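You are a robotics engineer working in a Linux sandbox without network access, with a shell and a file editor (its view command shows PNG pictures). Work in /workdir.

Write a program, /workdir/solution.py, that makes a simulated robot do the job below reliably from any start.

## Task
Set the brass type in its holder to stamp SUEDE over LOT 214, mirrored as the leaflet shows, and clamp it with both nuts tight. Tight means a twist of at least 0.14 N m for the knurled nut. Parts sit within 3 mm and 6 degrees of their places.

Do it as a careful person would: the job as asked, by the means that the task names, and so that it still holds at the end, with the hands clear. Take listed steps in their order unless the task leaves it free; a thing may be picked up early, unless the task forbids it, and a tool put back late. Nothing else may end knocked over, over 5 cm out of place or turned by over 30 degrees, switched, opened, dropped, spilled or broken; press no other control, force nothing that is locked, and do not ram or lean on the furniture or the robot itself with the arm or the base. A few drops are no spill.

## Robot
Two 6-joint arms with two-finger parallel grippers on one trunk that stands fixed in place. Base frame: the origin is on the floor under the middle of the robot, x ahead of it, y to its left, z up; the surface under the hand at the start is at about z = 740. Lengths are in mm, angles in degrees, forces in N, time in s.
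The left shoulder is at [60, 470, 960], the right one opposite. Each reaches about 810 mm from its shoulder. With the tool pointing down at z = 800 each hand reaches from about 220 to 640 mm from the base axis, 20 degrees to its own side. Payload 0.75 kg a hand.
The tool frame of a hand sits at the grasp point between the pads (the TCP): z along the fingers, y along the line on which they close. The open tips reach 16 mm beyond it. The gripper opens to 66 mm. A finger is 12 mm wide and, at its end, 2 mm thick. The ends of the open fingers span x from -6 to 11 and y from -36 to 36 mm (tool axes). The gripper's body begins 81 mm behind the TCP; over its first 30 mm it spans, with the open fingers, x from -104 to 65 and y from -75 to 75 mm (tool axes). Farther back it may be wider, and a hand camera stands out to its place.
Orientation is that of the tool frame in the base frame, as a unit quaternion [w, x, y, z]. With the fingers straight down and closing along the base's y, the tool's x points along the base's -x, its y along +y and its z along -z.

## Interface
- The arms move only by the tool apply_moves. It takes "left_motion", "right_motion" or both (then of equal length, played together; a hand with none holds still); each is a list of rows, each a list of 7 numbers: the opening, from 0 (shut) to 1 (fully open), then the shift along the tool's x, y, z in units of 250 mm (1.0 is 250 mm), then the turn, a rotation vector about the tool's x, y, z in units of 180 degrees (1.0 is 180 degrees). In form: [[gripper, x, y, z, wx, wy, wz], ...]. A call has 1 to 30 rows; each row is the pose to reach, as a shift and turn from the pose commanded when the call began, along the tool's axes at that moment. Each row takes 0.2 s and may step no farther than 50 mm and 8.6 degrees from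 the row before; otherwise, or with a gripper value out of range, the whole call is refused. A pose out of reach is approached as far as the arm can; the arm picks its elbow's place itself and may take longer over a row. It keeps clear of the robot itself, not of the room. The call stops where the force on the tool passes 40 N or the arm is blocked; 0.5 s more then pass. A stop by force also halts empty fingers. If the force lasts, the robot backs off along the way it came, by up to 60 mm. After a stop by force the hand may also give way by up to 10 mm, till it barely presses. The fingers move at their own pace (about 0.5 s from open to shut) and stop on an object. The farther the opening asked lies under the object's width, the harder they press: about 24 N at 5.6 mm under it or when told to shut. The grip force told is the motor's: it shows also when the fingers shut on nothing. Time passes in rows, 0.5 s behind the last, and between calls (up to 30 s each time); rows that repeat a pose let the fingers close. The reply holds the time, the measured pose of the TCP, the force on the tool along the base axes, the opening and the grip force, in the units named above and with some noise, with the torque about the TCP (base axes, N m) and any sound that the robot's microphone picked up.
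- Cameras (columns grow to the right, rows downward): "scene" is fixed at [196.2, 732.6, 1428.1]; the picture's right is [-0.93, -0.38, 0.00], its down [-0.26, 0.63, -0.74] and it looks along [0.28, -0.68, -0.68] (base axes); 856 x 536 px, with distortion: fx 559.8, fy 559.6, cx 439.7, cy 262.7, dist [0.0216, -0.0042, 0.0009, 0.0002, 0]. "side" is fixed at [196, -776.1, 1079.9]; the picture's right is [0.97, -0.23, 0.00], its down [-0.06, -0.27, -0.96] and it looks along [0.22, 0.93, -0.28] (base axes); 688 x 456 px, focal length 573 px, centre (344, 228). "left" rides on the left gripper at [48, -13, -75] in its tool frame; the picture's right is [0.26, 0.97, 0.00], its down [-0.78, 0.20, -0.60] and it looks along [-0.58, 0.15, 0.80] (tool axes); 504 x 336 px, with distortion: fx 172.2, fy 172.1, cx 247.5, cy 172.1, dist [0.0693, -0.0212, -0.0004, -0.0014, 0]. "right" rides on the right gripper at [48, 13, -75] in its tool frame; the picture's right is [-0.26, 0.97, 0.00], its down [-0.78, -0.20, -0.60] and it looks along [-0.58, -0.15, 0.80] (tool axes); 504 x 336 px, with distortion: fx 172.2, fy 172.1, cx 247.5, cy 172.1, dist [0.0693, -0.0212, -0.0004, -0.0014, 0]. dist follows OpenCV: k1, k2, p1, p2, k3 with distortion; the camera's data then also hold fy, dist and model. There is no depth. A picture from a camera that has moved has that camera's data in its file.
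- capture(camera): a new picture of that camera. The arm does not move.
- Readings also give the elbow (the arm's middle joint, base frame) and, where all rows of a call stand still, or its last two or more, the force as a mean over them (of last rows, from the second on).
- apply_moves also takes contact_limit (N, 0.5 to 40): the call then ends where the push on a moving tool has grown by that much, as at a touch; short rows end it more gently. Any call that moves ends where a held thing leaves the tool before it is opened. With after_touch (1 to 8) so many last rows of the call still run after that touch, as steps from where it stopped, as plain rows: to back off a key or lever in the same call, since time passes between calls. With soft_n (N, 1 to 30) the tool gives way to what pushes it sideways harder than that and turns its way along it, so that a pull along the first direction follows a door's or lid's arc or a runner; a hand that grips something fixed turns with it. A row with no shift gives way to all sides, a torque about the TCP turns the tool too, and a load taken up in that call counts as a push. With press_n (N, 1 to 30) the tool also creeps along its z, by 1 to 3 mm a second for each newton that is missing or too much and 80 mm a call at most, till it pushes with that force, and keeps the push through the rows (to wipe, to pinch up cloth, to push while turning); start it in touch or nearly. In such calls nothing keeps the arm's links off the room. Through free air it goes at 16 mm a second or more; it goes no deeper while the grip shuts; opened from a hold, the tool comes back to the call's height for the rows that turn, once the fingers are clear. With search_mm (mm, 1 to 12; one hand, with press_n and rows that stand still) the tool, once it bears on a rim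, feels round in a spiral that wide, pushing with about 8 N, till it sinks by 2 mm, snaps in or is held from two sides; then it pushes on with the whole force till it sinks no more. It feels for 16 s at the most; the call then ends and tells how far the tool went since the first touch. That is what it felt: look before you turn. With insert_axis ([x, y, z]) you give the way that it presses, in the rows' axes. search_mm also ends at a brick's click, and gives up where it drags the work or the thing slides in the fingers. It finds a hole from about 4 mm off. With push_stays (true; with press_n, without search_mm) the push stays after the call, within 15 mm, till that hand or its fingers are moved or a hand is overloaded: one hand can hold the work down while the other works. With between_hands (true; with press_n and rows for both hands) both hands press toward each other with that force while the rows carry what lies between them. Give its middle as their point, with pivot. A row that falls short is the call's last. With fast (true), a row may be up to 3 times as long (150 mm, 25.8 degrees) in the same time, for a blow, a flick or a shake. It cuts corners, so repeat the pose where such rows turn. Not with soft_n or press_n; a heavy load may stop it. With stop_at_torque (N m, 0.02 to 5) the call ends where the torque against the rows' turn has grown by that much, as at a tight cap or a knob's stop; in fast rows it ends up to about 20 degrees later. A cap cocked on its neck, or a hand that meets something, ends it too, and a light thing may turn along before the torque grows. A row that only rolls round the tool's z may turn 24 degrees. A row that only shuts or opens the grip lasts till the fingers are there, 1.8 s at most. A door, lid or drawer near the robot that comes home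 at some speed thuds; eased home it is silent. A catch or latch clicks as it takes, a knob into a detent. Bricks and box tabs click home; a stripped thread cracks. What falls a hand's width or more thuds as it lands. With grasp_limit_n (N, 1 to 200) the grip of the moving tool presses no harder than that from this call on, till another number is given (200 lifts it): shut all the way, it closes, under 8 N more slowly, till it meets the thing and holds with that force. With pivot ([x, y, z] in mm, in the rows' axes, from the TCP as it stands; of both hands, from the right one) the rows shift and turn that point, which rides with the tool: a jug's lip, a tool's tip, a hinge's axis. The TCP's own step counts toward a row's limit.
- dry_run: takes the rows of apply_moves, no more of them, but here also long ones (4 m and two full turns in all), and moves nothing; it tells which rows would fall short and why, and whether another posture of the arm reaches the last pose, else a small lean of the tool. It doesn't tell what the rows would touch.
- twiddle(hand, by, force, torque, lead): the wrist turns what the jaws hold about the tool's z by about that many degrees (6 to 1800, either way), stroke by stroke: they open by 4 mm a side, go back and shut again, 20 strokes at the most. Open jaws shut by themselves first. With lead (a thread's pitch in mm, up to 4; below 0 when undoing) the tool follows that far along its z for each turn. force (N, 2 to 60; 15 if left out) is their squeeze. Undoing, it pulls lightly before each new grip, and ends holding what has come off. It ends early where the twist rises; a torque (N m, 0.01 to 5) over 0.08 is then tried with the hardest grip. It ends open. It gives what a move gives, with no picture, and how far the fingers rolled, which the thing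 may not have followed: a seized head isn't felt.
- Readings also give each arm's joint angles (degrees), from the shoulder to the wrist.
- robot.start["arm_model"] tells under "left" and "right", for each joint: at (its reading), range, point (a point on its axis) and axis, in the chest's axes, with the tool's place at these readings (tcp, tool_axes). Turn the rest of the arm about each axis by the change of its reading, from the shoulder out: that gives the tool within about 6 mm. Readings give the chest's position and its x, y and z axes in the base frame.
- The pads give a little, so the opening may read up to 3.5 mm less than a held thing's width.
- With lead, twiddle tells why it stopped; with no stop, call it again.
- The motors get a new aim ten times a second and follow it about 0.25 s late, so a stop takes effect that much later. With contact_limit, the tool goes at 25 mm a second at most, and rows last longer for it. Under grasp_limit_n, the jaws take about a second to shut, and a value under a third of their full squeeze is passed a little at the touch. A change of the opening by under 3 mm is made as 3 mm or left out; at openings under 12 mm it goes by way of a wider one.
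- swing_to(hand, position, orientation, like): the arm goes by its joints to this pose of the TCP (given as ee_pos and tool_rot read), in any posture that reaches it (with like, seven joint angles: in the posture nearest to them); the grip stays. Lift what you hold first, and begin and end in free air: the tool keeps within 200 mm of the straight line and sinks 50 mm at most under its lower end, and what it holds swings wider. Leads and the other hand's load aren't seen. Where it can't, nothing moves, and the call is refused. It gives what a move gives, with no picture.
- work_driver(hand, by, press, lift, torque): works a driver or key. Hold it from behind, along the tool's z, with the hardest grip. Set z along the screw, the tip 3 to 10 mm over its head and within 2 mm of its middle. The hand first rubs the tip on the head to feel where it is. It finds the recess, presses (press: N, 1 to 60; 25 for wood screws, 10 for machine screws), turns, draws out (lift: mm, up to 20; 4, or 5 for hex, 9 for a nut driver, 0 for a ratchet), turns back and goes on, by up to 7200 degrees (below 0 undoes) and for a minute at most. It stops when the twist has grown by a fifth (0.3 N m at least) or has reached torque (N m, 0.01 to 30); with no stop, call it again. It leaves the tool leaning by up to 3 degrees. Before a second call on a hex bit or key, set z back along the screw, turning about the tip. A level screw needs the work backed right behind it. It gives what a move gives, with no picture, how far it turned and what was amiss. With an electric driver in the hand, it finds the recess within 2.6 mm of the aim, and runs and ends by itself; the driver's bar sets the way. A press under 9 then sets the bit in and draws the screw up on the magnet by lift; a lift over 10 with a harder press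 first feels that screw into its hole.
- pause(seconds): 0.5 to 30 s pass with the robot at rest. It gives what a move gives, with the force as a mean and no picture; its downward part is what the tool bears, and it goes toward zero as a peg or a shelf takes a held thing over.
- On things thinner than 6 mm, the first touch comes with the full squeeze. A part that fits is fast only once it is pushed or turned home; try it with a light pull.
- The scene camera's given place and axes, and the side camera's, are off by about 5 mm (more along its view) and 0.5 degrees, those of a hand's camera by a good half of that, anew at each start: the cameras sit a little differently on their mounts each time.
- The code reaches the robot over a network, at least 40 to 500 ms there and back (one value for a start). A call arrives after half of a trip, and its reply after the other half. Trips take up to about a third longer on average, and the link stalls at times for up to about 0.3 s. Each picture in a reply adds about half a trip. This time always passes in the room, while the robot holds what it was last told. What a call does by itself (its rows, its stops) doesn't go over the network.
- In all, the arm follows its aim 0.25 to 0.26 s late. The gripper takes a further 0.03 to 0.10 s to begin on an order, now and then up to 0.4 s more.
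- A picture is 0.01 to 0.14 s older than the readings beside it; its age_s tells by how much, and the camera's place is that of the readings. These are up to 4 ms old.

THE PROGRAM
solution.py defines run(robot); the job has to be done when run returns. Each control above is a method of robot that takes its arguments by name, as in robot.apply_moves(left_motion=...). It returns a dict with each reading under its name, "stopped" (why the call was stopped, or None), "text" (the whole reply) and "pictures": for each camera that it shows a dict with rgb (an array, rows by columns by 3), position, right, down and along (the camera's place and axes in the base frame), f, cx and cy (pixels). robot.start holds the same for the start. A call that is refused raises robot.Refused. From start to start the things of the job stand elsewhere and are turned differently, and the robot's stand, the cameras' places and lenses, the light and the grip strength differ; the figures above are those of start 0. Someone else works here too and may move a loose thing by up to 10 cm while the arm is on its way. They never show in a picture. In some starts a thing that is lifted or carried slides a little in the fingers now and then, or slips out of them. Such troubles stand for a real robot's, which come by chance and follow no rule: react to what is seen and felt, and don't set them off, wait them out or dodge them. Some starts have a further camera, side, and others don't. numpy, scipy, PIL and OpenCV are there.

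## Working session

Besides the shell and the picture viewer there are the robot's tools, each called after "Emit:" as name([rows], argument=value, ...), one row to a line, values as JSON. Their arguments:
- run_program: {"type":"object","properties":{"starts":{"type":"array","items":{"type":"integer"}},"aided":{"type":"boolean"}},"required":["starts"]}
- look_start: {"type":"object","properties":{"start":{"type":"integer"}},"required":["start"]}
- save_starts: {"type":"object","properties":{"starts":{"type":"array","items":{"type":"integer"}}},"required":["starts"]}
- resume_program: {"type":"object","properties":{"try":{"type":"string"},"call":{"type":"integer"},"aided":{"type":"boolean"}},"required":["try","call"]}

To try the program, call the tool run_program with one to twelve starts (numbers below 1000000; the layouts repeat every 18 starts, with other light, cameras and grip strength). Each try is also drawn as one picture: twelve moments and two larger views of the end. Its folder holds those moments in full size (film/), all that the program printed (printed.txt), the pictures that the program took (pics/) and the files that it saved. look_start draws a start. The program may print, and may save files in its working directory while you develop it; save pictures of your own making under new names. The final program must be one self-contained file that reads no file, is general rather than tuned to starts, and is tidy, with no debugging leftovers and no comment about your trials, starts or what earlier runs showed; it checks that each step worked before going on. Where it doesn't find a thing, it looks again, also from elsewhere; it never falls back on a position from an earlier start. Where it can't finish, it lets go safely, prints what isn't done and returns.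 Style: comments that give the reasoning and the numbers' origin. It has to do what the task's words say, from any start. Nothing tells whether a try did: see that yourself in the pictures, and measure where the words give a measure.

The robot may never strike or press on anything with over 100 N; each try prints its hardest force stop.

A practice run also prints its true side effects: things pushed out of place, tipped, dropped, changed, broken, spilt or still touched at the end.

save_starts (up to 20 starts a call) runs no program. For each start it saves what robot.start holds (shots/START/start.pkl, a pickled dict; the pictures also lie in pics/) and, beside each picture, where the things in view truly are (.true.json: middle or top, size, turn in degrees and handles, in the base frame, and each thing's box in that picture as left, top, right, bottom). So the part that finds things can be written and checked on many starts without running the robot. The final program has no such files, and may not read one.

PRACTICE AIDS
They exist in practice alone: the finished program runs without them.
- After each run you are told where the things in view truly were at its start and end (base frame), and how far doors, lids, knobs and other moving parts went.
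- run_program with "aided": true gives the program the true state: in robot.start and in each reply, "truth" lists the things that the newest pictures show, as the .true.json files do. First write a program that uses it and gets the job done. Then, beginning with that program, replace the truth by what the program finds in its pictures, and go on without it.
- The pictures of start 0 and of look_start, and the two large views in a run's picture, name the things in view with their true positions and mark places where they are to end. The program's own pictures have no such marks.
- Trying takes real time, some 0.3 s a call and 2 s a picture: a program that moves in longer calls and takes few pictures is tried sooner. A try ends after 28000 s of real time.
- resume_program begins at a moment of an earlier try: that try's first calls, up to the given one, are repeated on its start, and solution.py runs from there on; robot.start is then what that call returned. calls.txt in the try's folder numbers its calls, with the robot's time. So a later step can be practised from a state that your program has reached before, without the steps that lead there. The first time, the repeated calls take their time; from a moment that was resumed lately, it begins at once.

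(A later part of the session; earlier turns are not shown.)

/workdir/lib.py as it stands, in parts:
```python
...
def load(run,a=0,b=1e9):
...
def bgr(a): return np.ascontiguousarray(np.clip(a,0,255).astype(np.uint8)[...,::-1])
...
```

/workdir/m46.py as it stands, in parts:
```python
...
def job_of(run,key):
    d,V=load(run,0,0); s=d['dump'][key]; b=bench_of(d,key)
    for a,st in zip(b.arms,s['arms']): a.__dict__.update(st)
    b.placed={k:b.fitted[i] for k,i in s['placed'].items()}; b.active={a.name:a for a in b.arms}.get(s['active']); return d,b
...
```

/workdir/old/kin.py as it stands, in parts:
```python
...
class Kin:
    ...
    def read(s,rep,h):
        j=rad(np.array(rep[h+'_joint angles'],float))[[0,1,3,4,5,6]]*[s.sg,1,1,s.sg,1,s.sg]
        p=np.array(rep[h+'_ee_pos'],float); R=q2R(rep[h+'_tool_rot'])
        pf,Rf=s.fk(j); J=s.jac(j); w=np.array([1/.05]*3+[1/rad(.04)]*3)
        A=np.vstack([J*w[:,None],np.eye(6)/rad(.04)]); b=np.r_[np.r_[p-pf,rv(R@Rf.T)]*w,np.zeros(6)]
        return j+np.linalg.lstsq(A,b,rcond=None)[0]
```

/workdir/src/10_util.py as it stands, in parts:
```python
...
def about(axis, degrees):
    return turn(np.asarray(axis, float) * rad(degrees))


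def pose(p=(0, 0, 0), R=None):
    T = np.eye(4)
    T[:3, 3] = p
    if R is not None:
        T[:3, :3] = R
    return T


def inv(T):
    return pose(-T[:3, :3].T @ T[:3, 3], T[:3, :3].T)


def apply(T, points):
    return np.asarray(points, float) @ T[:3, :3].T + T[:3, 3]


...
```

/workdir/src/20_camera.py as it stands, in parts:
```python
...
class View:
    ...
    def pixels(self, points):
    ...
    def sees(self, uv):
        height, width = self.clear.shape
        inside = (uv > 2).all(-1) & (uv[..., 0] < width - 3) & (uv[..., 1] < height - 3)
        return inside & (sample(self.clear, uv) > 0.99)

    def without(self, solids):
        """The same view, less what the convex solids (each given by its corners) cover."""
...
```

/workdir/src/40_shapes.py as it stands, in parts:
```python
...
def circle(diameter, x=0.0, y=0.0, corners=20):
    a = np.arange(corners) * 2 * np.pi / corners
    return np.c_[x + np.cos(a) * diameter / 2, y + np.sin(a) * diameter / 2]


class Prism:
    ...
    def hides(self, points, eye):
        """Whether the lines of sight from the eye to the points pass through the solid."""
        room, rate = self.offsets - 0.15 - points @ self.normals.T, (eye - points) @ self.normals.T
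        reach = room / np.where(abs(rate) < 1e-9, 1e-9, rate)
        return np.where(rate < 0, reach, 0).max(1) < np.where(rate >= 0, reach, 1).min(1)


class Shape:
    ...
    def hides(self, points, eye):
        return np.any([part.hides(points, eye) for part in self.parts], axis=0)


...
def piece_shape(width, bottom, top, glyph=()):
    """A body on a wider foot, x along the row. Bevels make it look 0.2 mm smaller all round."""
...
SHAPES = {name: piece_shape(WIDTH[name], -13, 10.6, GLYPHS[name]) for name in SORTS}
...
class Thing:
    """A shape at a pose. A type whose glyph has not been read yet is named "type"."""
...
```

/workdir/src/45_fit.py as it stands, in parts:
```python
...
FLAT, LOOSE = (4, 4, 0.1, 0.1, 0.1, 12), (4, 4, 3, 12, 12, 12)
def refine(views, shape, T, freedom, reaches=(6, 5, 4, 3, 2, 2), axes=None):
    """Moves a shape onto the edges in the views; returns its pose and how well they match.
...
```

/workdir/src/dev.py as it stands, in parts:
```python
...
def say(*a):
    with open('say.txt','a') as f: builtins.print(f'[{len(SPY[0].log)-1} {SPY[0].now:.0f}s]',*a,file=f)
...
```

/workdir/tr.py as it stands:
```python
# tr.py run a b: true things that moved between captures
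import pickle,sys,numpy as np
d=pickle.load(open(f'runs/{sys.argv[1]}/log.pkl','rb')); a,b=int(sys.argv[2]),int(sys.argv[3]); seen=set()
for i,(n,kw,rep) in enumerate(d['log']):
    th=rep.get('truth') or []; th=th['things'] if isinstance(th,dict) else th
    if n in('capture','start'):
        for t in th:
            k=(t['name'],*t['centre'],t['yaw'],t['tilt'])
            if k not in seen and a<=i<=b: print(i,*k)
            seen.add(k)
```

```bash
cd /workdir && awk -F'[][ ]' '$2>=120 && $2<=560' runs/055_start64/say.txt | sed 's/  */ /g' | cut -c1-150 | grep -v "holder \[" | head -170; python3 tr.py 055_start64 84 1214
```

```text
[122 267s] confirm U [0.41 0.38 0. ] 0.94 True true[-0.54 0.24 -0.02] yaw 0 tilt 0/0
[125 273s] grasp U left lean 0 width 16.0 gap 15.1 final True [-0.08 0.74 0.92]
[126 273s] load U [-0.13 -0.03 0.03] [ 0.04 -0.07 -0.1 ] 0.58 gap 15.1 true[-0.6 -0.19 0.32] yaw 0 tilt 0/0
[126 273s] slant 87 1 0
[130 286s] slide [0.49 0.48 0.6 0.48 8.05 0.24] 0.47
[130 286s] load U [ 0.25 -0.03 0.04] [ 0.01 -0.05 -0.03] 0.47 gap 15.1 true[-0.72 -0.05 0.27] yaw 1 tilt 1/1
[132 289s] slide [-0.05 0.46 0.25 0.45 7.7 0.27] 0.46
[132 289s] load U [ 0.07 -0.02 -0.01] [-0.04 0.02 -0. ] 0.46 gap 15.1 true[-0.68 -0.06 0.09] yaw -0 tilt 1/1
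[134 293s] over [-10.15 0.32 10.98] down [-12.05 0.77 7.31] trim [0. 0. 0.]
[136 297s] over [-9.99 0.65 10.26] down [-11.13 0.09 3.09] trim [0. 0. 0.]
[137 299s] slid [-3.58 -0.03 0.39]
[140 302s] seated U [-2.91 -0.68 0.32] 2.9 -0.9 0.54 0.92 1
[140 302s] PIECE E
[142 305s] confirm E [-0.08 -0.07 -0. ] 0.93 True true[-0.43 -0.05 0. ] yaw 0 tilt 0/0
[145 312s] grasp E left lean 0 width 16.0 gap 15.1 final True [-0.49 -0.6 -0.26]
[146 312s] load E [-0.09 -0.03 0.02] [-0.21 0.05 -0.01] 0.54 gap 15.1 true[-0.59 -0.6 0.28] yaw 0 tilt 0/0
[146 312s] slant 31 1 0
[149 321s] slide [0.11 0.55 0.21 0.55 0.41 0.55] 0.55
[149 321s] load E [-0. -0. 0.03] [-0.12 0.05 0.01] 0.55 gap 15.1 true[-0.74 -0.66 -0.18] yaw 1 tilt 0/0
[151 324s] slide [0.47 0.5 2.31 0.47 2.45 0.46] 0.5
[151 324s] load E [ 0.45 -0. 0.01] [-0. 0.02 0.03] 0.5 gap 15.1 true[-0.47 -0.62 0.65] yaw 0 tilt 0/0
[154 330s] over [-9.2 0.32 10.72] down [-9.33 0.04 2.26] trim [ 0.51 -0.8 0.69]
[155 332s] slid [-3.35 0.19 0.34]
[158 335s] seated E [-3.54 0.39 0.34] 1.8 0.3 0.51 0.92 1
[158 335s] PIECE D
[161 343s] confirm D [0.04 0.02 0. ] 0.93 True true[-0.26 -0.31 -0. ] yaw -0 tilt 0/0
[164 350s] grasp D left lean 0 width 16.0 gap 15.3 final True [ 0.05 -0.48 0.73]
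[165 350s] load D [ 0.41 -0.06 0.01] [-0.28 0.06 0.02] 0.59 gap 15.3 true[-0.39 -0.7 0.16] yaw 0 tilt 0/0
[167 353s] TROUBLE the left arm was stopped: stopped in row 1 (left hand): the held thing left the tool; the commanded pose is now the measured one
[184 388s] spot type [523.83 257.48] ('type', array([527.48, 256.33, 749.66]), 101, np.float64(0.45))
[184 388s] spot type [509.83 425.48] False
[184 388s] spot type [559.06 311.4 ] False
[184 388s] PIECE D
[187 397s] confirm type [-0.41 0.43 0.07] 0.71 True true[-0.33 0.19 -0.28] yaw -1 tilt 99/99
[190 404s] grasp type left lean 24 width 22.0 gap 21.6 final True [0.94 0.36 1.16]
[191 404s] load type [ 0.97 -0.02 -0.02] [ 0.02 -0.03 -0.02] 0.37 gap 21.6 true[-0.96 -0.78 0.13] yaw -1 tilt 99/99
[194 413s] slide [0.32 0.53 0.4 0.52 9.04 0.21] 0.55
[194 413s] load type [-0.47 -0.07 0.01] [ 0.08 -0.13 -0.24] 0.55 gap 21.6 true[-0.1 0.43 0.79] yaw -0 tilt 30/28
[199 420s] confirm type [-0.81 -1.22 -0.03] 0.77 False true[-0.09 0.17 -0.03] yaw -0 tilt 0/0
[199 420s] TROUBLE the type is not where it was expected
[208 440s] spot type [421.83 -62.52] False
[208 440s] spot type [423.12 -59.03] False
[208 440s] PIECE D
[212 454s] confirm D [ 0.05 -0.08 -0. ] 0.95 True true[-0.09 -0.07 -0. ] yaw -0 tilt 0/0
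[217 465s] grasp D left lean 22 width 16.0 gap 15.3 final True [0.88 0.63 0.96]
[218 465s] load D [ 0.88 0.01 -0.02] [ 0.13 -0.03 -0.14] 0.62 gap 15.3 true[-0.93 0.12 0.07] yaw -0 tilt 0/0
[221 470s] slide [-0.11 0.68 0.21 0.68 0.67 0.67] 0.7
[221 470s] load D [ 0.14 -0.02 -0.05] [ 0.22 0.09 -0.3 ] 0.7 gap 15.3 true[-0.41 -0.61 0.37] yaw -0 tilt 1/1
[223 473s] slide [-0.7 0.7 -0.34 0.7 0.17 0.68] 0.69
[223 473s] load D [ 0.01 -0.01 -0.05] [ 0.07 0.11 -0.21] 0.69 gap 15.3 true[-0.6 -0.44 0.44] yaw 1 tilt 1/1
[225 477s] over [-9.11 0.57 9.62] down [-9.46 -0.04 1.94] trim [0. 0. 0.]
[226 479s] slid [-0.89 0.13 0.5 ]
[229 482s] seated D [-0.24 -0.77 0.17] 3.8 0.2 0.69 0.94 1
[229 482s] PIECE E
[232 492s] confirm E [0.19 0.09 0. ] 0.94 True true[-0.51 0.02 0. ] yaw -0 tilt 0/0
[235 499s] grasp E left lean 15 width 16.0 gap 15.1 final True [-0.24 0.11 -0.19]
[236 499s] load E [ 0.07 -0.01 -0.02] [-0.11 0.03 -0. ] 0.64 gap 15.1 true[-0.78 -0.25 0.47] yaw -0 tilt 0/0
[240 511s] slide [0.17 0.57 0.46 0.57 0.81 0.55] 0.57
[240 511s] load E [ 0.05 -0.01 0. ] [-0.03 0. 0.02] 0.57 gap 15.1 true[-0.79 0.23 0.4 ] yaw -0 tilt 1/1
[242 514s] slide [-0.25 0.65 0.18 0.65 0.66 0.62] 0.65
[242 514s] load E [-0.02 -0.01 -0.01] [0. 0.06 0.02] 0.65 gap 15.1 true[-0.27 -0.75 0.94] yaw -0 tilt 0/0
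[244 518s] over [-1.13 -0.49 9.78] down [-0.61 -0.94 4.4 ] trim [0. 0. 0.]
[245 520s] slid [-0.54 -0.02 0.45]
[248 524s] seated E [-1.01 -0.77 0.2 ] 3.7 -1.2 0.64 0.93 1
[248 524s] PIECE L
[252 539s] confirm L [ 0.02 0.03 -0. ] 0.98 True true[-0.92 -0.3 0. ] yaw -0 tilt 0/0
[255 546s] grasp L right lean 23 width 16.0 gap 21.1 final False [1.21 0.3 1.99]
[255 546s] TROUBLE the L is not where it was expected
[265 565s] spot type [ 549.83 -108.52] False
[265 565s] spot type [ 553.48 -108.73] False
[265 565s] PIECE L
[268 575s] confirm L [-0.07 -0.02 -0. ] 0.98 True true[-0.47 -0.05 -0.01] yaw -1 tilt 0/0
[271 582s] grasp L right lean 22 width 16.0 gap 15.1 final False [ 0.74 1.02 -0.73]
[272 582s] load L [-0.16 -0.03 -0.01] [-0.13 -0.05 -0.11] 0.79 gap 15.1 true[-0.41 0.23 -0.3 ] yaw 0 tilt 1/0
[275 587s] slide [0.09 0.77 0.66 0.76 1.29 0.75] 0.77
[275 587s] load L [-0.01 -0.01 0.01] [-0.04 -0.02 -0.06] 0.77 gap 15.1 true[-0.59 -0.01 0.03] yaw 0 tilt 0/1
[280 595s] confirm L [-1.03 0.51 0. ] 0.98 True true[-0.41 0.06 0. ] yaw -1 tilt 0/0
[283 605s] confirm L [ 0.06 0.03 -0. ] 0.94 True true[-0.35 0.09 0. ] yaw -1 tilt 0/0
[286 612s] grasp L left lean 0 width 16.0 gap 15.1 final True [ 1.48 -0.76 -0.32]
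[287 612s] load L [ 0.04 -0.02 0.03] [-0.12 -0.1 0.04] 0.64 gap 15.1 true[-0.17 -0.46 0.31] yaw 0 tilt 0/0
[287 612s] slant 43 1 0
[291 625s] slide [-1.14 0.52 -1.05 0.52 6.38 0.23] 0.53
[291 625s] load L [-0.62 -0. -0.04] [ 0.04 0.08 -0.03] 0.53 gap 15.1 true[-0.5 -0.47 -0.03] yaw -0 tilt 1/0
[293 628s] slide [1.12 0.46 1.28 0.47 6.12 0.28] 0.46
[293 628s] load L [ 0.68 -0.02 0.02] [-0.04 -0.01 -0.03] 0.46 gap 15.1 true[-0.41 -0.21 0.02] yaw -0 tilt 1/0
[295 632s] over [-6.02 0.11 9.38] down [-6.67 -0.48 2.46] trim [0. 0. 0.]
[296 634s] slid [-0.07 -0.83 0.46]
[299 637s] seated L [-0.27 0.39 0.28] 3.1 0.1 0.42 0.91 1
[299 637s] PIECE O
[302 647s] confirm O [ 0.11 -0.08 -0. ] 0.94 True true[-0.09 0.13 -0.02] yaw 1 tilt 0/0
[305 654s] grasp O left lean 0 width 16.0 gap 15.1 final True [ 0.7 -0.91 -0.09]
[306 654s] load O [-0.21 -0.04 0.03] [-0.34 -0.05 0.08] 0.66 gap 15.1 true[-0.12 0.13 0.5 ] yaw 1 tilt 0/1
[310 666s] slide [1.48 0.5 1.55 0.5 1.64 0.5 ] 0.47
[310 666s] load O [ 0.62 -0.05 0.09] [-0.15 -0.02 -0.03] 0.47 gap 15.1 true[ 0.28 -0.37 1.28] yaw 1 tilt 0/1
[312 668s] slide [0.27 0.52 0.39 0.51 5.07 0.23] 0.52
[312 668s] load O [ 0.15 -0.05 0.02] [-0.16 0.06 -0.06] 0.52 gap 15.1 true[ 0.91 -0.04 1.96] yaw 1 tilt 0/1
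[314 672s] over [-6.2 0.05 9.89] down [-7.8 -0.49 3.12] trim [0. 0. 0.]
[315 674s] slid [-0.95 -1.13 1.6 ]
[316 676s] slid [-1.31 -1.12 1.22]
[319 679s] seated O [-2.76 0.98 0.04] 0.6 1.6 0.29 0.14 1
[321 686s] seated O [-1.99 -0.71 -0.13] 3.1 0.4 0.27 -0.03 2
[324 694s] seated O [-2.53 -0.81 -0.34] 4.1 -0.1 0.29 0.02 3
[326 700s] seated O [-1.76 -0.78 0.08] 2.7 0.2 0.28 -0.06 4
[326 700s] TROUBLE the O is not where it was expected
[334 713s] spot type [389.83 167.48] False
[334 713s] spot type [337.83 123.48] False
[334 713s] spot type [425.83 229.48] False
[334 713s] spot type [386.77 177.38] False
[334 713s] spot type [469.83 155.48] False
[334 713s] PIECE O
[337 723s] confirm O [ 0. -0.2 0. ] 0.91 True true[-0.11 -0.35 -0.26] yaw -9 tilt 0/0
[339 725s] confirm O [0.12 0.05 0. ] 0.92 True true[ 0. -0.31 -0.26] yaw 1 tilt 0/0
[341 728s] confirm O [-0.22 -0.1 0.01] 0.91 True true[-0.22 -0.41 -0.25] yaw 2 tilt 0/0
[344 734s] grasp O left lean 0 width 16.0 gap 15.1 final True [0.35 0.06 0.02]
[345 734s] load O [-1.16 -0.01 -0.01] [-0.3 0.02 0.11] 0.49 gap 15.1 true[-0.6 -0.24 -0.02] yaw 2 tilt 0/0
[348 741s] slide [-0.16 0.63 -0.1 0.64 4.53 0.25] 0.63
[348 741s] load O [-0.12 -0.02 0.01] [-0.08 -0.01 -0. ] 0.63 gap 15.1 true[-0.71 -0.35 -0.26] yaw 1 tilt 0/0
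[353 750s] confirm O [-0. -0.63 0.01] 0.94 True true[-0.12 -0.33 0.01] yaw -0 tilt 0/0
[355 752s] confirm O [ 0.03 -0.02 0. ] 0.94 True true[-0.09 -0.36 0.01] yaw -0 tilt 0/0
[358 759s] grasp O left lean 0 width 16.0 gap 15.1 final True [ 0.3 0.11 -0.14]
[359 759s] load O [-0.23 -0.04 -0.01] [-0.15 -0.01 -0.03] 0.64 gap 15.1 true[-0.48 -0.59 0.28] yaw -0 tilt 0/0
[363 772s] slide [0.29 0.53 0.37 0.53 5.06 0.25] 0.53
[363 772s] load O [ 0.01 -0.03 0.05] [-0.09 -0.01 -0.04] 0.53 gap 15.1 true[-0.12 -0.18 0.18] yaw -0 tilt 0/0
[365 774s] slide [-0.1 0.49 0.07 0.49 4.86 0.25] 0.49
[365 774s] load O [-0.08 -0.02 0. ] [ 0.14 0.04 -0.08] 0.49 gap 15.1 true[-0.86 -0.62 -0.41] yaw 1 tilt 2/1
[366 777s] TROUBLE the left arm does not get to its place
[381 810s] spot type [465.83 93.48] False
[381 810s] spot type [469.83 143.48] False
[381 810s] spot type [483.83 -24.52] False
[381 810s] spot type [467.57 92.72] False
[381 810s] spot type [397.83 171.48] False
[381 810s] PIECE O
[383 816s] confirm O [ 0.1 -0.08 0. ] 0.93 True true[-0.39 -0.69 -0.02] yaw -1 tilt 0/0
[387 826s] grasp O left lean 0 width 16.0 gap 15.1 final True [0.44 0.15 0.55]
[388 826s] load O [ 0.13 -0.05 0.02] [-0.12 -0.03 -0.07] 0.64 gap 15.1 true[-0.57 0.04 0.43] yaw -1 tilt 0/0
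[391 832s] slide [0.24 0.54 0.36 0.54 4.99 0.29] 0.54
[391 832s] load O [-0.09 -0. 0.06] [-0.11 -0.02 -0. ] 0.54 gap 15.1 true[-0.32 -0.1 0.58] yaw -0 tilt 0/0
[393 835s] slide [1.92 0.31 2.11 0.31 2.3 0.32] 0.35
[393 835s] load O [0. 0.05 1.92] [-0.15 0.01 0.12] 0.31 gap 15.3 true[-0.42 0.13 -3.3 ] yaw 0 tilt 1/9
[394 838s] TROUBLE the left arm does not get to its place
[408 863s] spot type [379.83 171.48] False
[408 863s] spot type [467.83 89.48] False
[408 863s] spot type [469.83 137.48] False
[408 863s] spot type [465.77 89.31] False
[408 863s] spot type [393.83 123.48] False
[408 863s] PIECE O
[411 872s] confirm O [ 0.04 -0.08 0.01] 0.94 True true[-0.4 -0.48 -0.03] yaw -1 tilt 0/0
[415 881s] grasp O left lean 0 width 16.0 gap 15.1 final True [ 0.42 -0.56 0.74]
[416 881s] load O [ 0.03 -0.05 0.01] [-0.11 -0.01 -0.02] 0.62 gap 15.1 true[-0.06 -0.33 0.16] yaw 0 tilt 0/0
[417 883s] TROUBLE the left arm was stopped: stopped in row 6 (left hand): the held thing left the tool; the commanded pose is now the measured one
[427 900s] spot type [467.83 85.48] False
[427 900s] spot type [381.83 165.48] False
[427 900s] spot type [471.83 147.48] False
[427 900s] spot type [466.56 87.86] False
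[427 900s] spot type [447.83 183.48] False
[427 900s] spot type [401.83 123.48] False
[427 900s] PIECE O
[430 909s] confirm O [ 0. -0.01 0. ] 0.94 True true[-0.54 -0.12 -0.02] yaw -1 tilt 0/0
[434 918s] grasp O left lean 0 width 16.0 gap 15.1 final True [0.99 0.1 0.19]
[435 918s] load O [ 0.01 -0.04 0.02] [-0.24 -0.06 0.01] 0.67 gap 15.1 true[-0.81 -0.62 0.63] yaw 1 tilt 0/0
[439 931s] slide [0.59 0.5 0.69 0.49 5.18 0.25] 0.49
[439 931s] load O [ 0.31 -0.05 0.06] [-0.13 -0.02 -0.01] 0.49 gap 15.1 true[-0.23 -0.02 0.31] yaw 0 tilt 0/0
[441 934s] slide [-0.06 0.43 0.11 0.42 4.95 0.23] 0.42
[441 934s] load O [ 0.06 0.02 -0.02] [ 0.16 -0.02 -0.05] 0.42 gap 15.3 true[ 0.95 0.05 -1.36] yaw 1 tilt 1/6
[442 936s] TROUBLE the left arm does not get to its place
[458 972s] spot type [387.83 169.48] False
[458 972s] spot type [469.83 89.48] False
[458 972s] spot type [469.83 145.48] False
[458 972s] spot type [469.74 85.65] False
[458 972s] spot type [547.83 59.48] False
91 brass type 618.0 -170.0 753.0 45.0 0
94 brass type 343.0 43.0 809.0 90.0 1
99 brass type 344.0 43.0 753.0 89.0 0
111 brass type 405.0 158.0 807.0 -174.0 1
113 brass type 406.0 159.0 780.0 -175.0 0
119 brass type 403.0 158.0 769.0 -175.0 0
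126 brass type 349.0 423.0 753.0 108.0 0
130 brass type 431.0 160.0 807.0 -175.0 1
132 brass type 430.0 161.0 780.0 -174.0 1
140 brass type 402.0 158.0 769.0 -174.0 0
140 brass type 422.0 160.0 769.0 -174.0 0
146 brass type 408.0 38.0 753.0 0.0 0
149 brass type 448.0 162.0 807.0 -175.0 0
151 brass type 447.0 162.0 781.0 -175.0 0
158 brass type 442.0 162.0 769.0 -174.0 0
165 brass type 577.0 332.0 753.0 -161.0 0
172 brass type 545.0 276.0 750.0 110.0 99
191 brass type 546.0 277.0 750.0 110.0 99
194 brass type 439.0 -46.0 810.0 -180.0 28
199 brass type 440.0 -41.0 763.0 180.0 0
218 brass type 441.0 -42.0 763.0 180.0 0
221 brass type 468.0 167.0 807.0 -174.0 1
223 brass type 469.0 164.0 781.0 -175.0 1
229 brass type 398.0 158.0 769.0 -175.0 0
229 brass type 419.0 159.0 769.0 -175.0 0
229 brass type 460.0 163.0 769.0 -175.0 0
229 brass type 439.0 161.0 769.0 -175.0 0
240 brass type 486.0 167.0 808.0 -174.0 1
242 brass type 486.0 166.0 781.0 -174.0 0
248 brass type 398.0 158.0 769.0 -174.0 0
248 brass type 419.0 159.0 769.0 -174.0 0
248 brass type 480.0 165.0 769.0 -174.0 0
248 brass type 460.0 163.0 769.0 -174.0 0
248 brass type 439.0 161.0 769.0 -174.0 0
261 brass type 571.0 -89.0 753.0 65.0 0
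272 brass type 571.0 -89.0 753.0 64.0 0
275 brass type 392.0 26.0 807.0 90.0 1
280 brass type 392.0 27.0 753.0 91.0 0
287 brass type 392.0 27.0 753.0 90.0 0
291 brass type 399.0 196.0 809.0 -174.0 0
293 brass type 398.0 196.0 781.0 -174.0 0
299 brass type 392.0 196.0 769.0 -174.0 0
306 brass type 567.0 255.0 753.0 -81.0 1
310 brass type 414.0 197.0 807.0 5.0 1
312 brass type 413.0 198.0 779.0 5.0 1
319 brass type 392.0 196.0 769.0 -175.0 0
319 brass type 408.0 198.0 769.0 5.0 0
345 brass type 409.0 198.0 769.0 5.0 0
348 brass type 491.0 115.0 809.0 119.0 0
353 brass type 488.0 114.0 753.0 119.0 0
363 brass type 409.0 196.0 808.0 -174.0 0
365 brass type 397.0 197.0 770.0 -175.0 22
365 brass type 417.0 197.0 793.0 -175.0 1
377 brass type 485.0 113.0 753.0 118.0 0
388 brass type 485.0 112.0 753.0 118.0 0
391 brass type 404.0 195.0 808.0 6.0 0
393 brass type 395.0 196.0 770.0 -175.0 9
393 brass type 409.0 196.0 794.0 5.0 9
404 brass type 484.0 108.0 753.0 117.0 0
416 brass type 484.0 108.0 753.0 116.0 0
422 brass type 489.0 105.0 753.0 113.0 0
435 brass type 489.0 105.0 753.0 111.0 0
439 brass type 402.0 196.0 807.0 -175.0 0
441 brass type 394.0 196.0 769.0 -175.0 6
441 brass type 403.0 195.0 795.0 -175.0 6
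453 brass type 487.0 108.0 753.0 111.0 0
469 brass type 400.0 196.0 807.0 -174.0 0
471 brass type 394.0 196.0 769.0 -175.0 5
471 brass type 402.0 195.0 795.0 -175.0 5
483 brass type 487.0 109.0 753.0 110.0 0
497 brass type 393.0 196.0 769.0 -174.0 1
500 brass type 448.0 48.0 809.0 -91.0 1
505 brass type 450.0 50.0 753.0 -91.0 0
511 brass type 488.0 109.0 753.0 109.0 0
514 brass type 400.0 196.0 808.0 5.0 0
516 brass type 401.0 196.0 781.0 6.0 0
523 brass type 397.0 197.0 769.0 5.0 0
533 brass type 393.0 26.0 808.0 -120.0 0
538 brass type 393.0 27.0 753.0 -120.0 0
551 brass type 399.0 29.0 753.0 -93.0 0
563 brass type 400.0 29.0 753.0 -93.0 0
566 brass type 420.0 199.0 806.0 -175.0 0
568 brass type 420.0 198.0 779.0 -175.0 0
574 brass type 414.0 198.0 769.0 -175.0 0
580 spacer block 394.0 83.0 750.0 -41.0 0
583 spacer block 432.0 200.0 805.0 6.0 0
585 spacer block 432.0 199.0 778.0 5.0 0
593 brass type 396.0 197.0 769.0 5.0 0
593 brass type 413.0 198.0 769.0 -174.0 0
593 spacer block 426.0 200.0 766.0 6.0 0
599 brass type 379.0 331.0 753.0 -4.0 0
602 brass type 444.0 201.0 809.0 -175.0 0
604 brass type 448.0 201.0 781.0 -175.0 1
610 brass type 443.0 201.0 769.0 -174.0 0
618 brass type 618.0 -41.0 754.0 -79.0 0
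621 brass type 393.0 28.0 811.0 -1.0 15
626 brass type 392.0 24.0 753.0 -1.0 0
634 brass type 392.0 23.0 753.0 -1.0 0
637 brass type 465.0 202.0 804.0 -174.0 2
639 brass type 470.0 202.0 780.0 -175.0 1
650 brass type 464.0 203.0 769.0 -175.0 0
658 brass type 458.0 -1.0 748.0 154.0 90
661 brass type 440.0 -125.0 803.0 149.0 91
666 brass type 439.0 -125.0 758.0 24.0 90
673 brass type 438.0 -125.0 758.0 -77.0 90
676 brass type 440.0 -126.0 812.0 -31.0 21
681 brass type 436.0 -123.0 763.0 -31.0 0
687 brass type 436.0 -122.0 763.0 -31.0 0
690 brass type 393.0 27.0 804.0 -120.0 1
695 brass type 394.0 28.0 753.0 -120.0 0
702 brass type 393.0 29.0 753.0 -120.0 0
705 brass type 485.0 204.0 808.0 -175.0 0
707 brass type 484.0 204.0 779.0 -175.0 0
713 brass type 460.0 202.0 769.0 -175.0 0
713 brass type 476.0 204.0 769.0 -175.0 0
739 brass type 413.0 198.0 769.0 -175.0 0
739 brass type 477.0 204.0 769.0 -175.0 0
742 brass type 418.0 88.0 810.0 0.0 1
747 brass type 416.0 89.0 753.0 0.0 0
755 brass type 459.0 202.0 769.0 -175.0 0
758 brass type 456.0 88.0 809.0 0.0 1
763 brass type 457.0 90.0 753.0 0.0 0
771 brass type 443.0 201.0 769.0 -174.0 3
775 brass type 497.0 98.0 808.0 0.0 2
780 brass type 498.0 97.0 753.0 0.0 0
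933 brass type 396.0 197.0 769.0 6.0 0
933 brass type 392.0 26.0 809.0 -90.0 0
933 spacer block 392.0 38.0 806.0 90.0 0
938 brass type 392.0 27.0 753.0 -90.0 0
938 spacer block 392.0 40.0 750.0 91.0 0
945 brass type 396.0 196.0 769.0 6.0 0
949 brass type 344.0 41.0 810.0 179.0 1
954 brass type 344.0 42.0 753.0 179.0 0
961 brass type 451.0 50.0 753.0 -91.0 0
964 brass type 398.0 196.0 808.0 -175.0 0
966 brass type 397.0 197.0 780.0 -175.0 0
981 brass type 344.0 41.0 753.0 179.0 1
985 brass type 414.0 199.0 807.0 5.0 0
987 brass type 414.0 197.0 781.0 6.0 0
994 brass type 408.0 198.0 769.0 6.0 0
1016 brass type 440.0 17.0 808.0 -60.0 0
1021 brass type 441.0 17.0 753.0 -60.0 0
1027 brass type 440.0 17.0 753.0 -61.0 0
1030 brass type 409.0 196.0 807.0 6.0 0
1032 brass type 414.0 198.0 782.0 5.0 0
1044 brass type 391.0 27.0 753.0 -90.0 0
1047 brass type 431.0 201.0 808.0 -174.0 0
1047 spacer block 392.0 40.0 750.0 90.0 0
1049 brass type 430.0 199.0 782.0 -175.0 0
1055 brass type 425.0 200.0 769.0 -174.0 0
1143 spacer block 391.0 40.0 750.0 90.0 0
1147 spacer block 445.0 201.0 803.0 -174.0 1
1149 spacer block 445.0 201.0 776.0 -175.0 1
1155 brass type 425.0 200.0 769.0 -175.0 0
1155 spacer block 438.0 201.0 766.0 -174.0 0
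1164 brass type 456.0 203.0 809.0 -174.0 0
1166 brass type 454.0 203.0 780.0 -175.0 0
1173 brass type 450.0 202.0 769.0 -174.0 0
1179 brass type 457.0 89.0 753.0 0.0 0
1182 brass type 469.0 204.0 808.0 -174.0 0
1184 brass type 468.0 205.0 781.0 -175.0 0
1196 brass type 416.0 88.0 753.0 0.0 0
1199 brass type 486.0 206.0 808.0 -175.0 1
1201 brass type 486.0 205.0 780.0 -175.0 1
1208 spacer block 438.0 201.0 766.0 -175.0 0
1208 brass type 450.0 202.0 769.0 -175.0 0
1208 brass type 463.0 203.0 769.0 -175.0 0
1208 brass type 478.0 204.0 769.0 -175.0 0
```

```bash
cd /workdir && grep -E "holder|TROUBLE|PIECE|seated" runs/055_start64/say.txt | sed 's/  */ /g' | cut -c1-110 | awk -F'[][ ]' '$2>=285 && $2<=1060' | head -190
```

```text
[291 625s] holder [0.87 0.31] -0.0 0.68 [True]
[293 628s] holder [-0.06 0.05] 0.04 0.63 [True]
[299 637s] holder [-0.1 -0.04] -0.08 0.64 [True]
[299 637s] seated L [-0.27 0.39 0.28] 3.1 0.1 0.42 0.91 1
[299 637s] PIECE O
[310 666s] holder [-0.2 -0.02] 0.04 0.64 [True]
[312 668s] holder [ 0.27 -0.04] 0.07 0.67 [True]
[319 679s] holder [-5.02 -0.44] -0.02 0.62 [True]
[319 679s] seated O [-2.76 0.98 0.04] 0.6 1.6 0.29 0.14 1
[321 686s] seated O [-1.99 -0.71 -0.13] 3.1 0.4 0.27 -0.03 2
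[324 694s] seated O [-2.53 -0.81 -0.34] 4.1 -0.1 0.29 0.02 3
[326 700s] seated O [-1.76 -0.78 0.08] 2.7 0.2 0.28 -0.06 4
[326 700s] TROUBLE the O is not where it was expected
[334 713s] PIECE O
[363 772s] holder [-2.26 -0.23] -0.05 0.63 [True]
[365 774s] holder [-3.07 -0.37] 0.14 0.63 [True]
[366 777s] TROUBLE the left arm does not get to its place
[381 810s] PIECE O
[391 832s] holder [-0.65 0.02] -0.2 0.46 [True]
[393 835s] holder [-1.61 -0.15] -0.02 0.48 [True]
[394 838s] TROUBLE the left arm does not get to its place
[408 863s] PIECE O
[417 883s] TROUBLE the left arm was stopped: stopped in row 6 (left hand): the held thing left the tool; the c
[427 900s] PIECE O
[439 931s] holder [-3.14 -0.36] 0.1 0.62 [True]
[441 934s] holder [2.21 0.23] 0.04 0.63 [True]
[442 936s] TROUBLE the left arm does not get to its place
[458 972s] PIECE O
[469 1000s] holder [-2.24 -0.23] -0.06 0.61 [True]
[471 1003s] holder [1.39 0.14] 0.07 0.64 [True]
[472 1006s] TROUBLE the left arm does not get to its place
[487 1036s] PIECE O
[514 1085s] holder [2.62 0.25] -0.13 0.43 [True]
[516 1088s] holder [ 0.53 -0. ] -0.03 0.44 [True]
[523 1099s] holder [0.09 0.08] 0.02 0.45 [True]
[523 1099s] seated O [0.48 0.32 0.21] 3.0 -0.2 0.59 0.91 1
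[523 1099s] PIECE T
[546 1145s] TROUBLE the left arm was stopped: stopped in row 9 (left hand): the held thing left the tool; the 
[555 1161s] PIECE T
[566 1185s] holder [-0.02 -0.08] -0.05 0.54 [True]
[568 1188s] holder [-0.08 0. ] 0.04 0.51 [True]
[574 1197s] holder [-1.35 -0.07] 0.02 0.51 [True]
[574 1197s] seated T [-0.74 0.23 0.35] 3.5 -0.8 0.62 0.94 1
[574 1197s] PIECE spacer
[583 1212s] holder [ 0.15 -0.08] -0.14 0.57 [True]
[585 1215s] holder [0.15 0.02] 0.1 0.55 [True]
[593 1228s] holder [-0.1 0.07] 0.07 0.53 [True]
[593 1228s] seated spacer [-0.68 -0.33 0.12] 0.7 -0.4 0.73 False 1
[593 1228s] PIECE 2
[602 1246s] holder [3.67 0.14] 0.14 0.54 [True]
[604 1249s] holder [2.59 0.28] 0.0 0.47 [True]
[610 1258s] holder [-0.8 -0.07] 0.0 0.55 [True]
[610 1258s] seated 2 [-0.77 0.14 0.43] 3.6 -0.2 0.46 0.93 1
[610 1258s] PIECE 1
[637 1323s] holder [6.71 0.8 ] -0.23 0.69 [True]
[639 1326s] holder [-0.23 -0.05] 0.05 0.69 [True]
[650 1346s] holder [0.08 0.04] -0.11 0.67 [True]
[650 1346s] seated 1 [-0.81 0.35 0.28] 2.2 -0.3 0.49 0.94 1
[650 1346s] PIECE 4
[705 1456s] holder [0.04 0.02] 0.17 0.74 [True]
[707 1458s] holder [-0.05 -0.01] -0.03 0.71 [True]
[713 1467s] holder [-0.04 0.01] -0.05 0.7 [True]
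[713 1467s] seated 4 [1.19 0.4 0.21] 1.1 0.4 0.55 0.95 1
[719 1477s] holder [0.05 0.02] -0.02 0.54 [True, True, True]
[719 1477s] seated S [-0.4 -0.74 0.25] 2.4 0.7 0.57 0.98 3
[719 1477s] seated U [ 0.28 -0.53 -0.05] 2.9 -1.0 0.55 0.96 3
[719 1477s] seated E [ 0.38 -0.49 0.05] 2.7 -0.1 0.56 0.93 3
[719 1477s] seated D [ 0.44 -0.61 0.04] 3.0 -1.0 0.54 0.93 3
[719 1477s] seated E [-0.26 0.13 0.3 ] 1.6 -0.4 0.6 0.94 3
[719 1477s] seated L [-0.34 -0.68 -1.64] 1.3 -3.5 0.34 0.05 3
[721 1481s] seated L [-0.96 -0.46 -0.7 ] 0.9 -1.7 0.37 0.28 4
[723 1487s] seated L [-0.6 -0.43 -1.03] 3.1 -1.6 0.3 -0.03 5
[725 1491s] seated L [-1.03 -0.26 -1.09] 0.3 -0.0 0.32 0.26 6
[725 1491s] TROUBLE the L is not where it was expected
[733 1508s] PIECE L
[782 1619s] TROUBLE the spacer is not where it was expected
[856 1791s] PIECE L
[861 1804s] TROUBLE the T is not where it was expected
[913 1936s] PIECE L
[916 1946s] TROUBLE the O is not where it was expected
[924 1960s] PIECE L
[964 2041s] holder [0.63 0.05] 0.04 0.61 [True]
[966 2044s] holder [ 0.04 -0.01] -0.04 0.62 [True]
[975 2059s] holder [-0.02 -0.03] -0.01 0.59 [True]
[975 2059s] seated L [-0.05 0.39 -0.14] 3.6 -1.5 0.53 0.93 1
[975 2059s] PIECE O
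[985 2079s] holder [-0.46 -0.07] 0.15 0.66 [True]
[987 2082s] holder [-0.1 -0.03] 0.0 0.66 [True]
[994 2093s] holder [-5.71 -0.54] -0.03 0.64 [True]
[994 2093s] seated O [-2.3 -0.52 -0.06] 2.4 1.8 0.26 -0.07 1
[996 2098s] seated O [-2.45 -0.81 0.44] 1.6 0.9 0.26 -0.05 2
[998 2104s] seated O [-2.51 -0.77 0.17] 2.1 1.1 0.28 -0.05 3
[1000 2106s] seated O [-2.6 -0.75 0.13] 2.1 1.0 0.29 -0.05 4
[1000 2106s] TROUBLE the O is not where it was expected
[1007 2118s] PIECE O
[1030 2160s] holder [4.81 0.47] -0.18 0.56 [True]
[1032 2163s] holder [1.06 0.06] -0.02 0.52 [True]
[1038 2172s] holder [0.33 0.18] 0.11 0.52 [True]
[1038 2172s] seated O [0.72 0.13 0.27] 2.5 2.3 0.6 0.88 1
[1038 2172s] PIECE T
[1047 2191s] holder [-0.77 -0.2 ] -0.13 0.66 [True]
[1049 2194s] holder [0.4 0.04] 0.07 0.65 [True]
[1055 2202s] holder [0.05 0.08] 0.05 0.61 [True]
[1055 2202s] seated T [0.1 0.19 0.4 ] 3.2 -0.6 0.58 0.93 1
[1055 2202s] PIECE spacer
```

```bash
cd /workdir && python3 - <<'E'
import re,glob,numpy as np
for f in sorted(glob.glob('runs/05*/say.txt')):
    L=[(int(m[1]),float(m[2]),float(m[3]),float(m[4]),float(m[5])) for l in open(f) for m in [re.match(r'\[(\d+) \d+s\]   holder \[ *(\S+) +(\S+?) *\] (\S+) (\S+)',l)] if m]
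    a=np.array(L); 
    if not len(a): continue
    d=np.hypot(a[:,1],a[:,2])
    print(f[5:-8],len(a),'rms',d.std().round(2),'big',[(int(r[0]),round(x,1)) for r,x in zip(a,d) if x>1.3][:14])
E
cat m46.py m72.py
```

```text
050_start11 24 rms 0.18 big []
050_start12 82 rms 0.13 big []
050_start13 62 rms 0.14 big []
050_start9 63 rms 0.38 big [(663, np.float64(2.9))]
051_start11 64 rms 0.26 big []
051_start14 63 rms 0.14 big []
051_start15 59 rms 0.13 big []
051_start16 61 rms 0.13 big []
051_start35 114 rms 0.14 big []
052_start3 40 rms 0.13 big []
052_start37 61 rms 0.19 big []
052_start38 63 rms 0.18 big []
052_start41 70 rms 0.12 big []
052_start6 78 rms 0.13 big []
053_start6 10 rms 0.12 big []
054_start23 62 rms 0.15 big []
054_start36 62 rms 0.21 big []
054_start39 83 rms 0.15 big []
054_start42 79 rms 0.14 big []
054_start53 104 rms 0.15 big []
055_start55 60 rms 0.22 big []
055_start56 67 rms 0.18 big []
055_start62 63 rms 0.27 big []
055_start64 96 rms 1.28 big [(319, np.float64(5.0)), (363, np.float64(2.3)), (365, np.float64(3.1)), (393, np.float64(1.6)), (439, np.float64(3.2)), (441, np.float64(2.2)), (469, np.float64(2.3)), (471, np.float64(1.4)), (514, np.float64(2.6)), (574, np.float64(1.4)), (602, np.float64(3.7)), (604, np.float64(2.6)), (637, np.float64(6.8)), (994, np.float64(5.7))]
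055_start67 61 rms 0.18 big []
exec(open('/workdir/lib.py').read())
def job_of(run,key):
    d,V=load(run,0,0); s=d['dump'][key]; b=bench_of(d,key)
    for a,st in zip(b.arms,s['arms']): a.__dict__.update(st)
    b.placed={k:b.fitted[i] for k,i in s['placed'].items()}; b.active={a.name:a for a in b.arms}.get(s['active']); return d,b
if __name__=='__main__':
    d,b=job_of('039_start5','piece8'); t=b.find('spacer'); seat=b.seat_of(-ROW_Y,3)
    goals=[b.holder.T@shifted(seat,-5*X)@pose(R=about(Z,h)) for h in (0,180)]
    P=Planner(b,t,goals)
    for st in (1,2):
        for g in np.flatnonzero(np.isfinite(P.put[st])):
            arm,fr,w=P.grips[g]; T=P.states[st]@fr; c=P.put[st,g]
            cr=P.crowding(False,st,g)
            if st==1: print(arm.name,w,'dir',b.local(T)[:3,2].round(2),round(c,1),cr.min().round(1),deg(arm.joints_for(T@pose([-3,0,-13]))).round())
exec(open('/workdir/lib.py').read())
run=sys.argv[1]; name=sys.argv[2]; ims=[]
for c in map(int,sys.argv[3:]):
    d,V=load(run,c,c); v=V[0]
    th=d['log'][c][2]['truth']; th=th['things'] if isinstance(th,dict) else th
    ts=[t for t in th if name in t['name']]
    t=min(ts,key=lambda t:norm(np.array(t['centre'])+d['dump']['off']-v.tool[:3,3]))
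    T=pose(np.array(t['centre'])+d['dump']['off'])
    a=overlay(v,None,T,26,200)
    u=copy.copy(v); u.rgb=np.dstack([v.classes['steel']*(.4+.6*v.clear)]*3).astype(np.float32)
    ims.append(np.vstack([a,overlay(u,None,T,26,200,gam=1)])); cv2.putText(ims[-1],str(c),(3,14),0,.5,(0,255,255))
cv2.imwrite('o.png',np.hstack(ims))
```

```bash
cd /workdir && cat > m76.py <<'E'
exec(open('/workdir/m46.py').read().split("if __name__")[0])
run=sys.argv[1]; d,b=job_of(run,'piece0'); ims=[]
for c in map(int,sys.argv[2:]):
    v=load(run,c,c)[1][0]; th=d['log'][c][2]['truth']
    H=b.holder
    im=bgr(255*(np.clip(v.rgb,0,255)/255)**.7); im=cv2.resize(im,None,fx=2,fy=2,interpolation=cv2.INTER_CUBIC)
    m=H.shape.marks[~H.shape.hides(H.shape.marks[:,:3],apply(inv(H.T),v.eye))]
    uv=v.pixels(apply(H.T,m[:,:3])); ok=v.sees(uv)
    for (x,y),k,mm in zip(uv,ok,m):
        if k: cv2.circle(im,(int(2*x+1),int(2*y+1)),1,(0,0,255) if abs(mm[4])>.5 else (0,255,0),-1)
    ims.append(im[:560])
cv2.imwrite('o.png',np.vstack(ims))
E
python3 m76.py 055_start64 319 363
```

```text
(no output)
```

View /workdir/o.png

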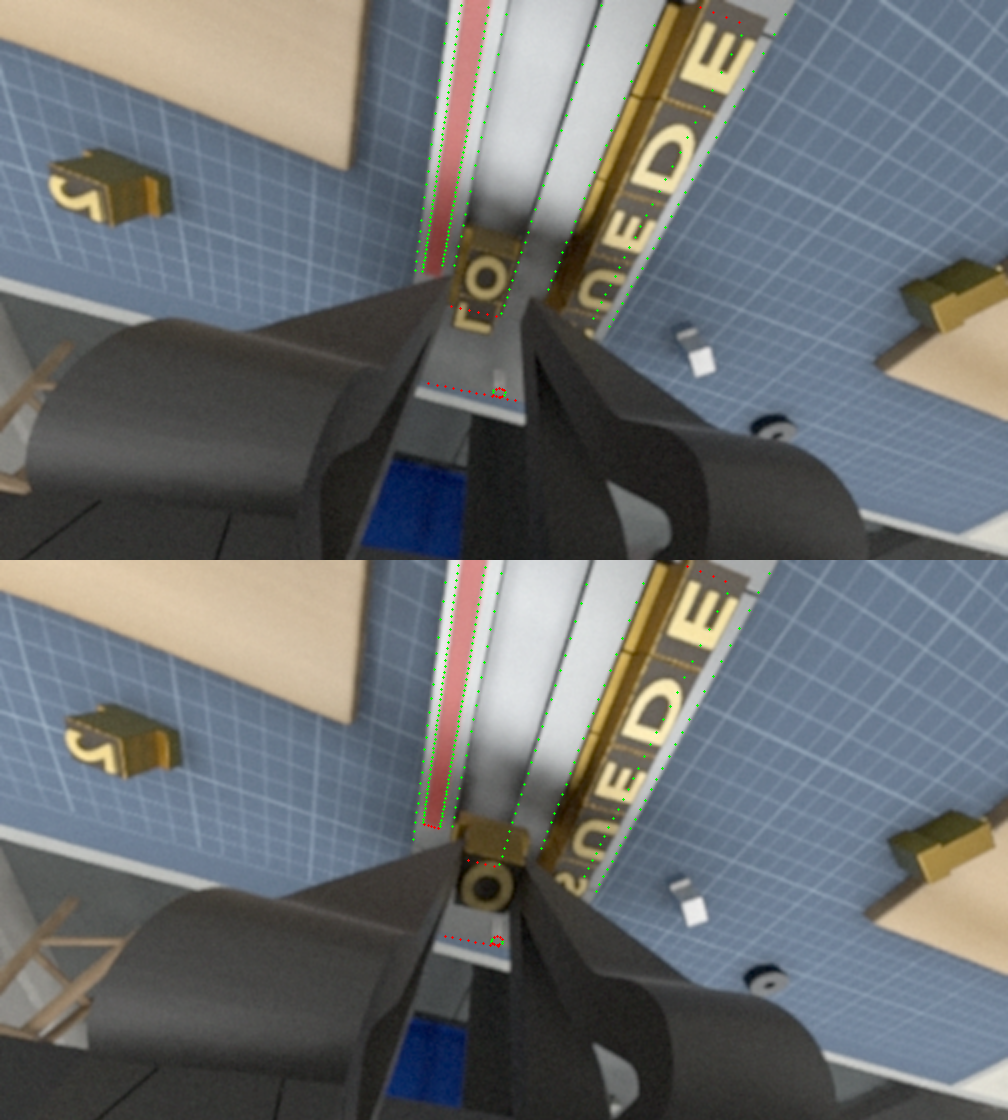

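```bash
cd /workdir && cat > m77.py <<'E'
exec(open('/workdir/m46.py').read().split("if __name__")[0])
import re
def screen(d,v,b):
    th=d['log'][v.call][2]['truth']; th=th['things'] if isinstance(th,dict) else th
    S=[]
    for t in th:
        T=pose(np.array(t['centre'])+d['dump']['off'],about(Z,t['yaw']))
        if 'brass' in t['name']: sh=piece_shape(t['size'][0],-13,10.6)
        elif 'spacer' in t['name']: sh=SHAPES['spacer']
        elif 'nut' in t['name']: sh=SHAPES['nut']
        elif 'bar' in t['name']: sh=SHAPES['bar']
        else: continue
        S+=Thing('type',T,sh).solids
    return v.without(S)
if __name__=='__main__':
  for run,key,calls in (('055_start64','piece6',[299,312,319,363,365,393,439,441,469,514,574,602,637,994]),('050_start9','tightening the second nut',[663])):
    d,b=job_of(run,key); H=b.holder
    print(run,H.at,[t for t in d['log'][calls[0]][2]['truth'] if 'brass' in t['name']][:1])
    for c in calls:
        v=screen(d,load(run,c,c)[1][0],b); out=[]
        for sh in (0,2,5):
          T0=H.T@pose(sh*X)
          for fr,re_ in ((FLAT,(6,5,4,3,2,2)),((0.3,)+FLAT[1:],(3,2,2))):
            T,s=refine([v],H.shape,T0,fr,re_); out.append(f'{(inv(H.T)@T)[0,3]:5.1f} {s:.2f}')
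          out.append('|')
        print(c,*out)
E
python3 m77.py
```

```text
055_start64 [419.9  161.33 763.84] [{'name': 'brass type', 'centre': [398.0, 158.0, 769.0], 'size': [20.0, 22.0, 26.0], 'yaw': -174.0, 'tilt': 0, 'foot_top_z': [756.0, 782.0]}]
299  -0.0 0.64  -0.0 0.64 |   0.0 0.64   2.0 0.61 |   8.6 0.60   5.0 0.60 |
312   0.5 0.67  -0.0 0.67 |   6.3 0.62   2.0 0.62 |   6.7 0.62   5.0 0.61 |
319   5.0 0.62  -0.0 0.63 |   5.8 0.63   2.0 0.61 |   6.2 0.63   5.0 0.62 |
363  -0.3 0.65  -0.1 0.65 |   6.9 0.63   2.0 0.62 |   7.1 0.63   5.0 0.62 |
365   0.2 0.64   0.1 0.64 |   1.6 0.63   2.0 0.63 |  10.3 0.61   4.9 0.62 |
393   0.1 0.58   0.1 0.58 |   0.2 0.58   2.0 0.49 |   2.2 0.49   4.9 0.43 |
439  -0.2 0.68  -0.0 0.68 |  -0.1 0.68   2.0 0.65 |   8.2 0.64   5.0 0.64 |
441  -0.2 0.65  -0.1 0.65 |   5.5 0.66   2.0 0.62 |   5.8 0.66   5.0 0.65 |
469  -0.2 0.68  -0.0 0.68 |  -0.1 0.68   2.0 0.64 |   7.8 0.63   5.0 0.63 |
514  -0.3 0.59  -0.3 0.60 |  -0.3 0.59   1.9 0.48 |   4.8 0.41   4.9 0.41 |
574   0.9 0.60   0.1 0.58 |   0.9 0.60   1.9 0.56 |   0.9 0.60   4.9 0.49 |
602  -0.5 0.65  -0.2 0.65 |  -0.5 0.65   2.0 0.57 |   6.6 0.55   5.0 0.55 |
637   0.1 0.69   0.1 0.69 |   0.1 0.69   2.0 0.65 |   0.2 0.69   5.0 0.65 |
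994   6.0 0.63  -0.0 0.62 |   6.2 0.63   2.0 0.61 |   6.4 0.63   5.0 0.63 |
050_start9 [354.65  56.58 763.47] [{'name': 'brass type', 'centre': [385.0, 34.0, 769.0], 'size': [20.0, 22.0, 26.0], 'yaw': -97.0, 'tilt': 0, 'foot_top_z': [756.0, 782.0]}]
663  -0.9 0.64  -0.1 0.18 |  -0.9 0.64   2.0 0.14 |   4.7 0.46   5.0 0.15 |
```

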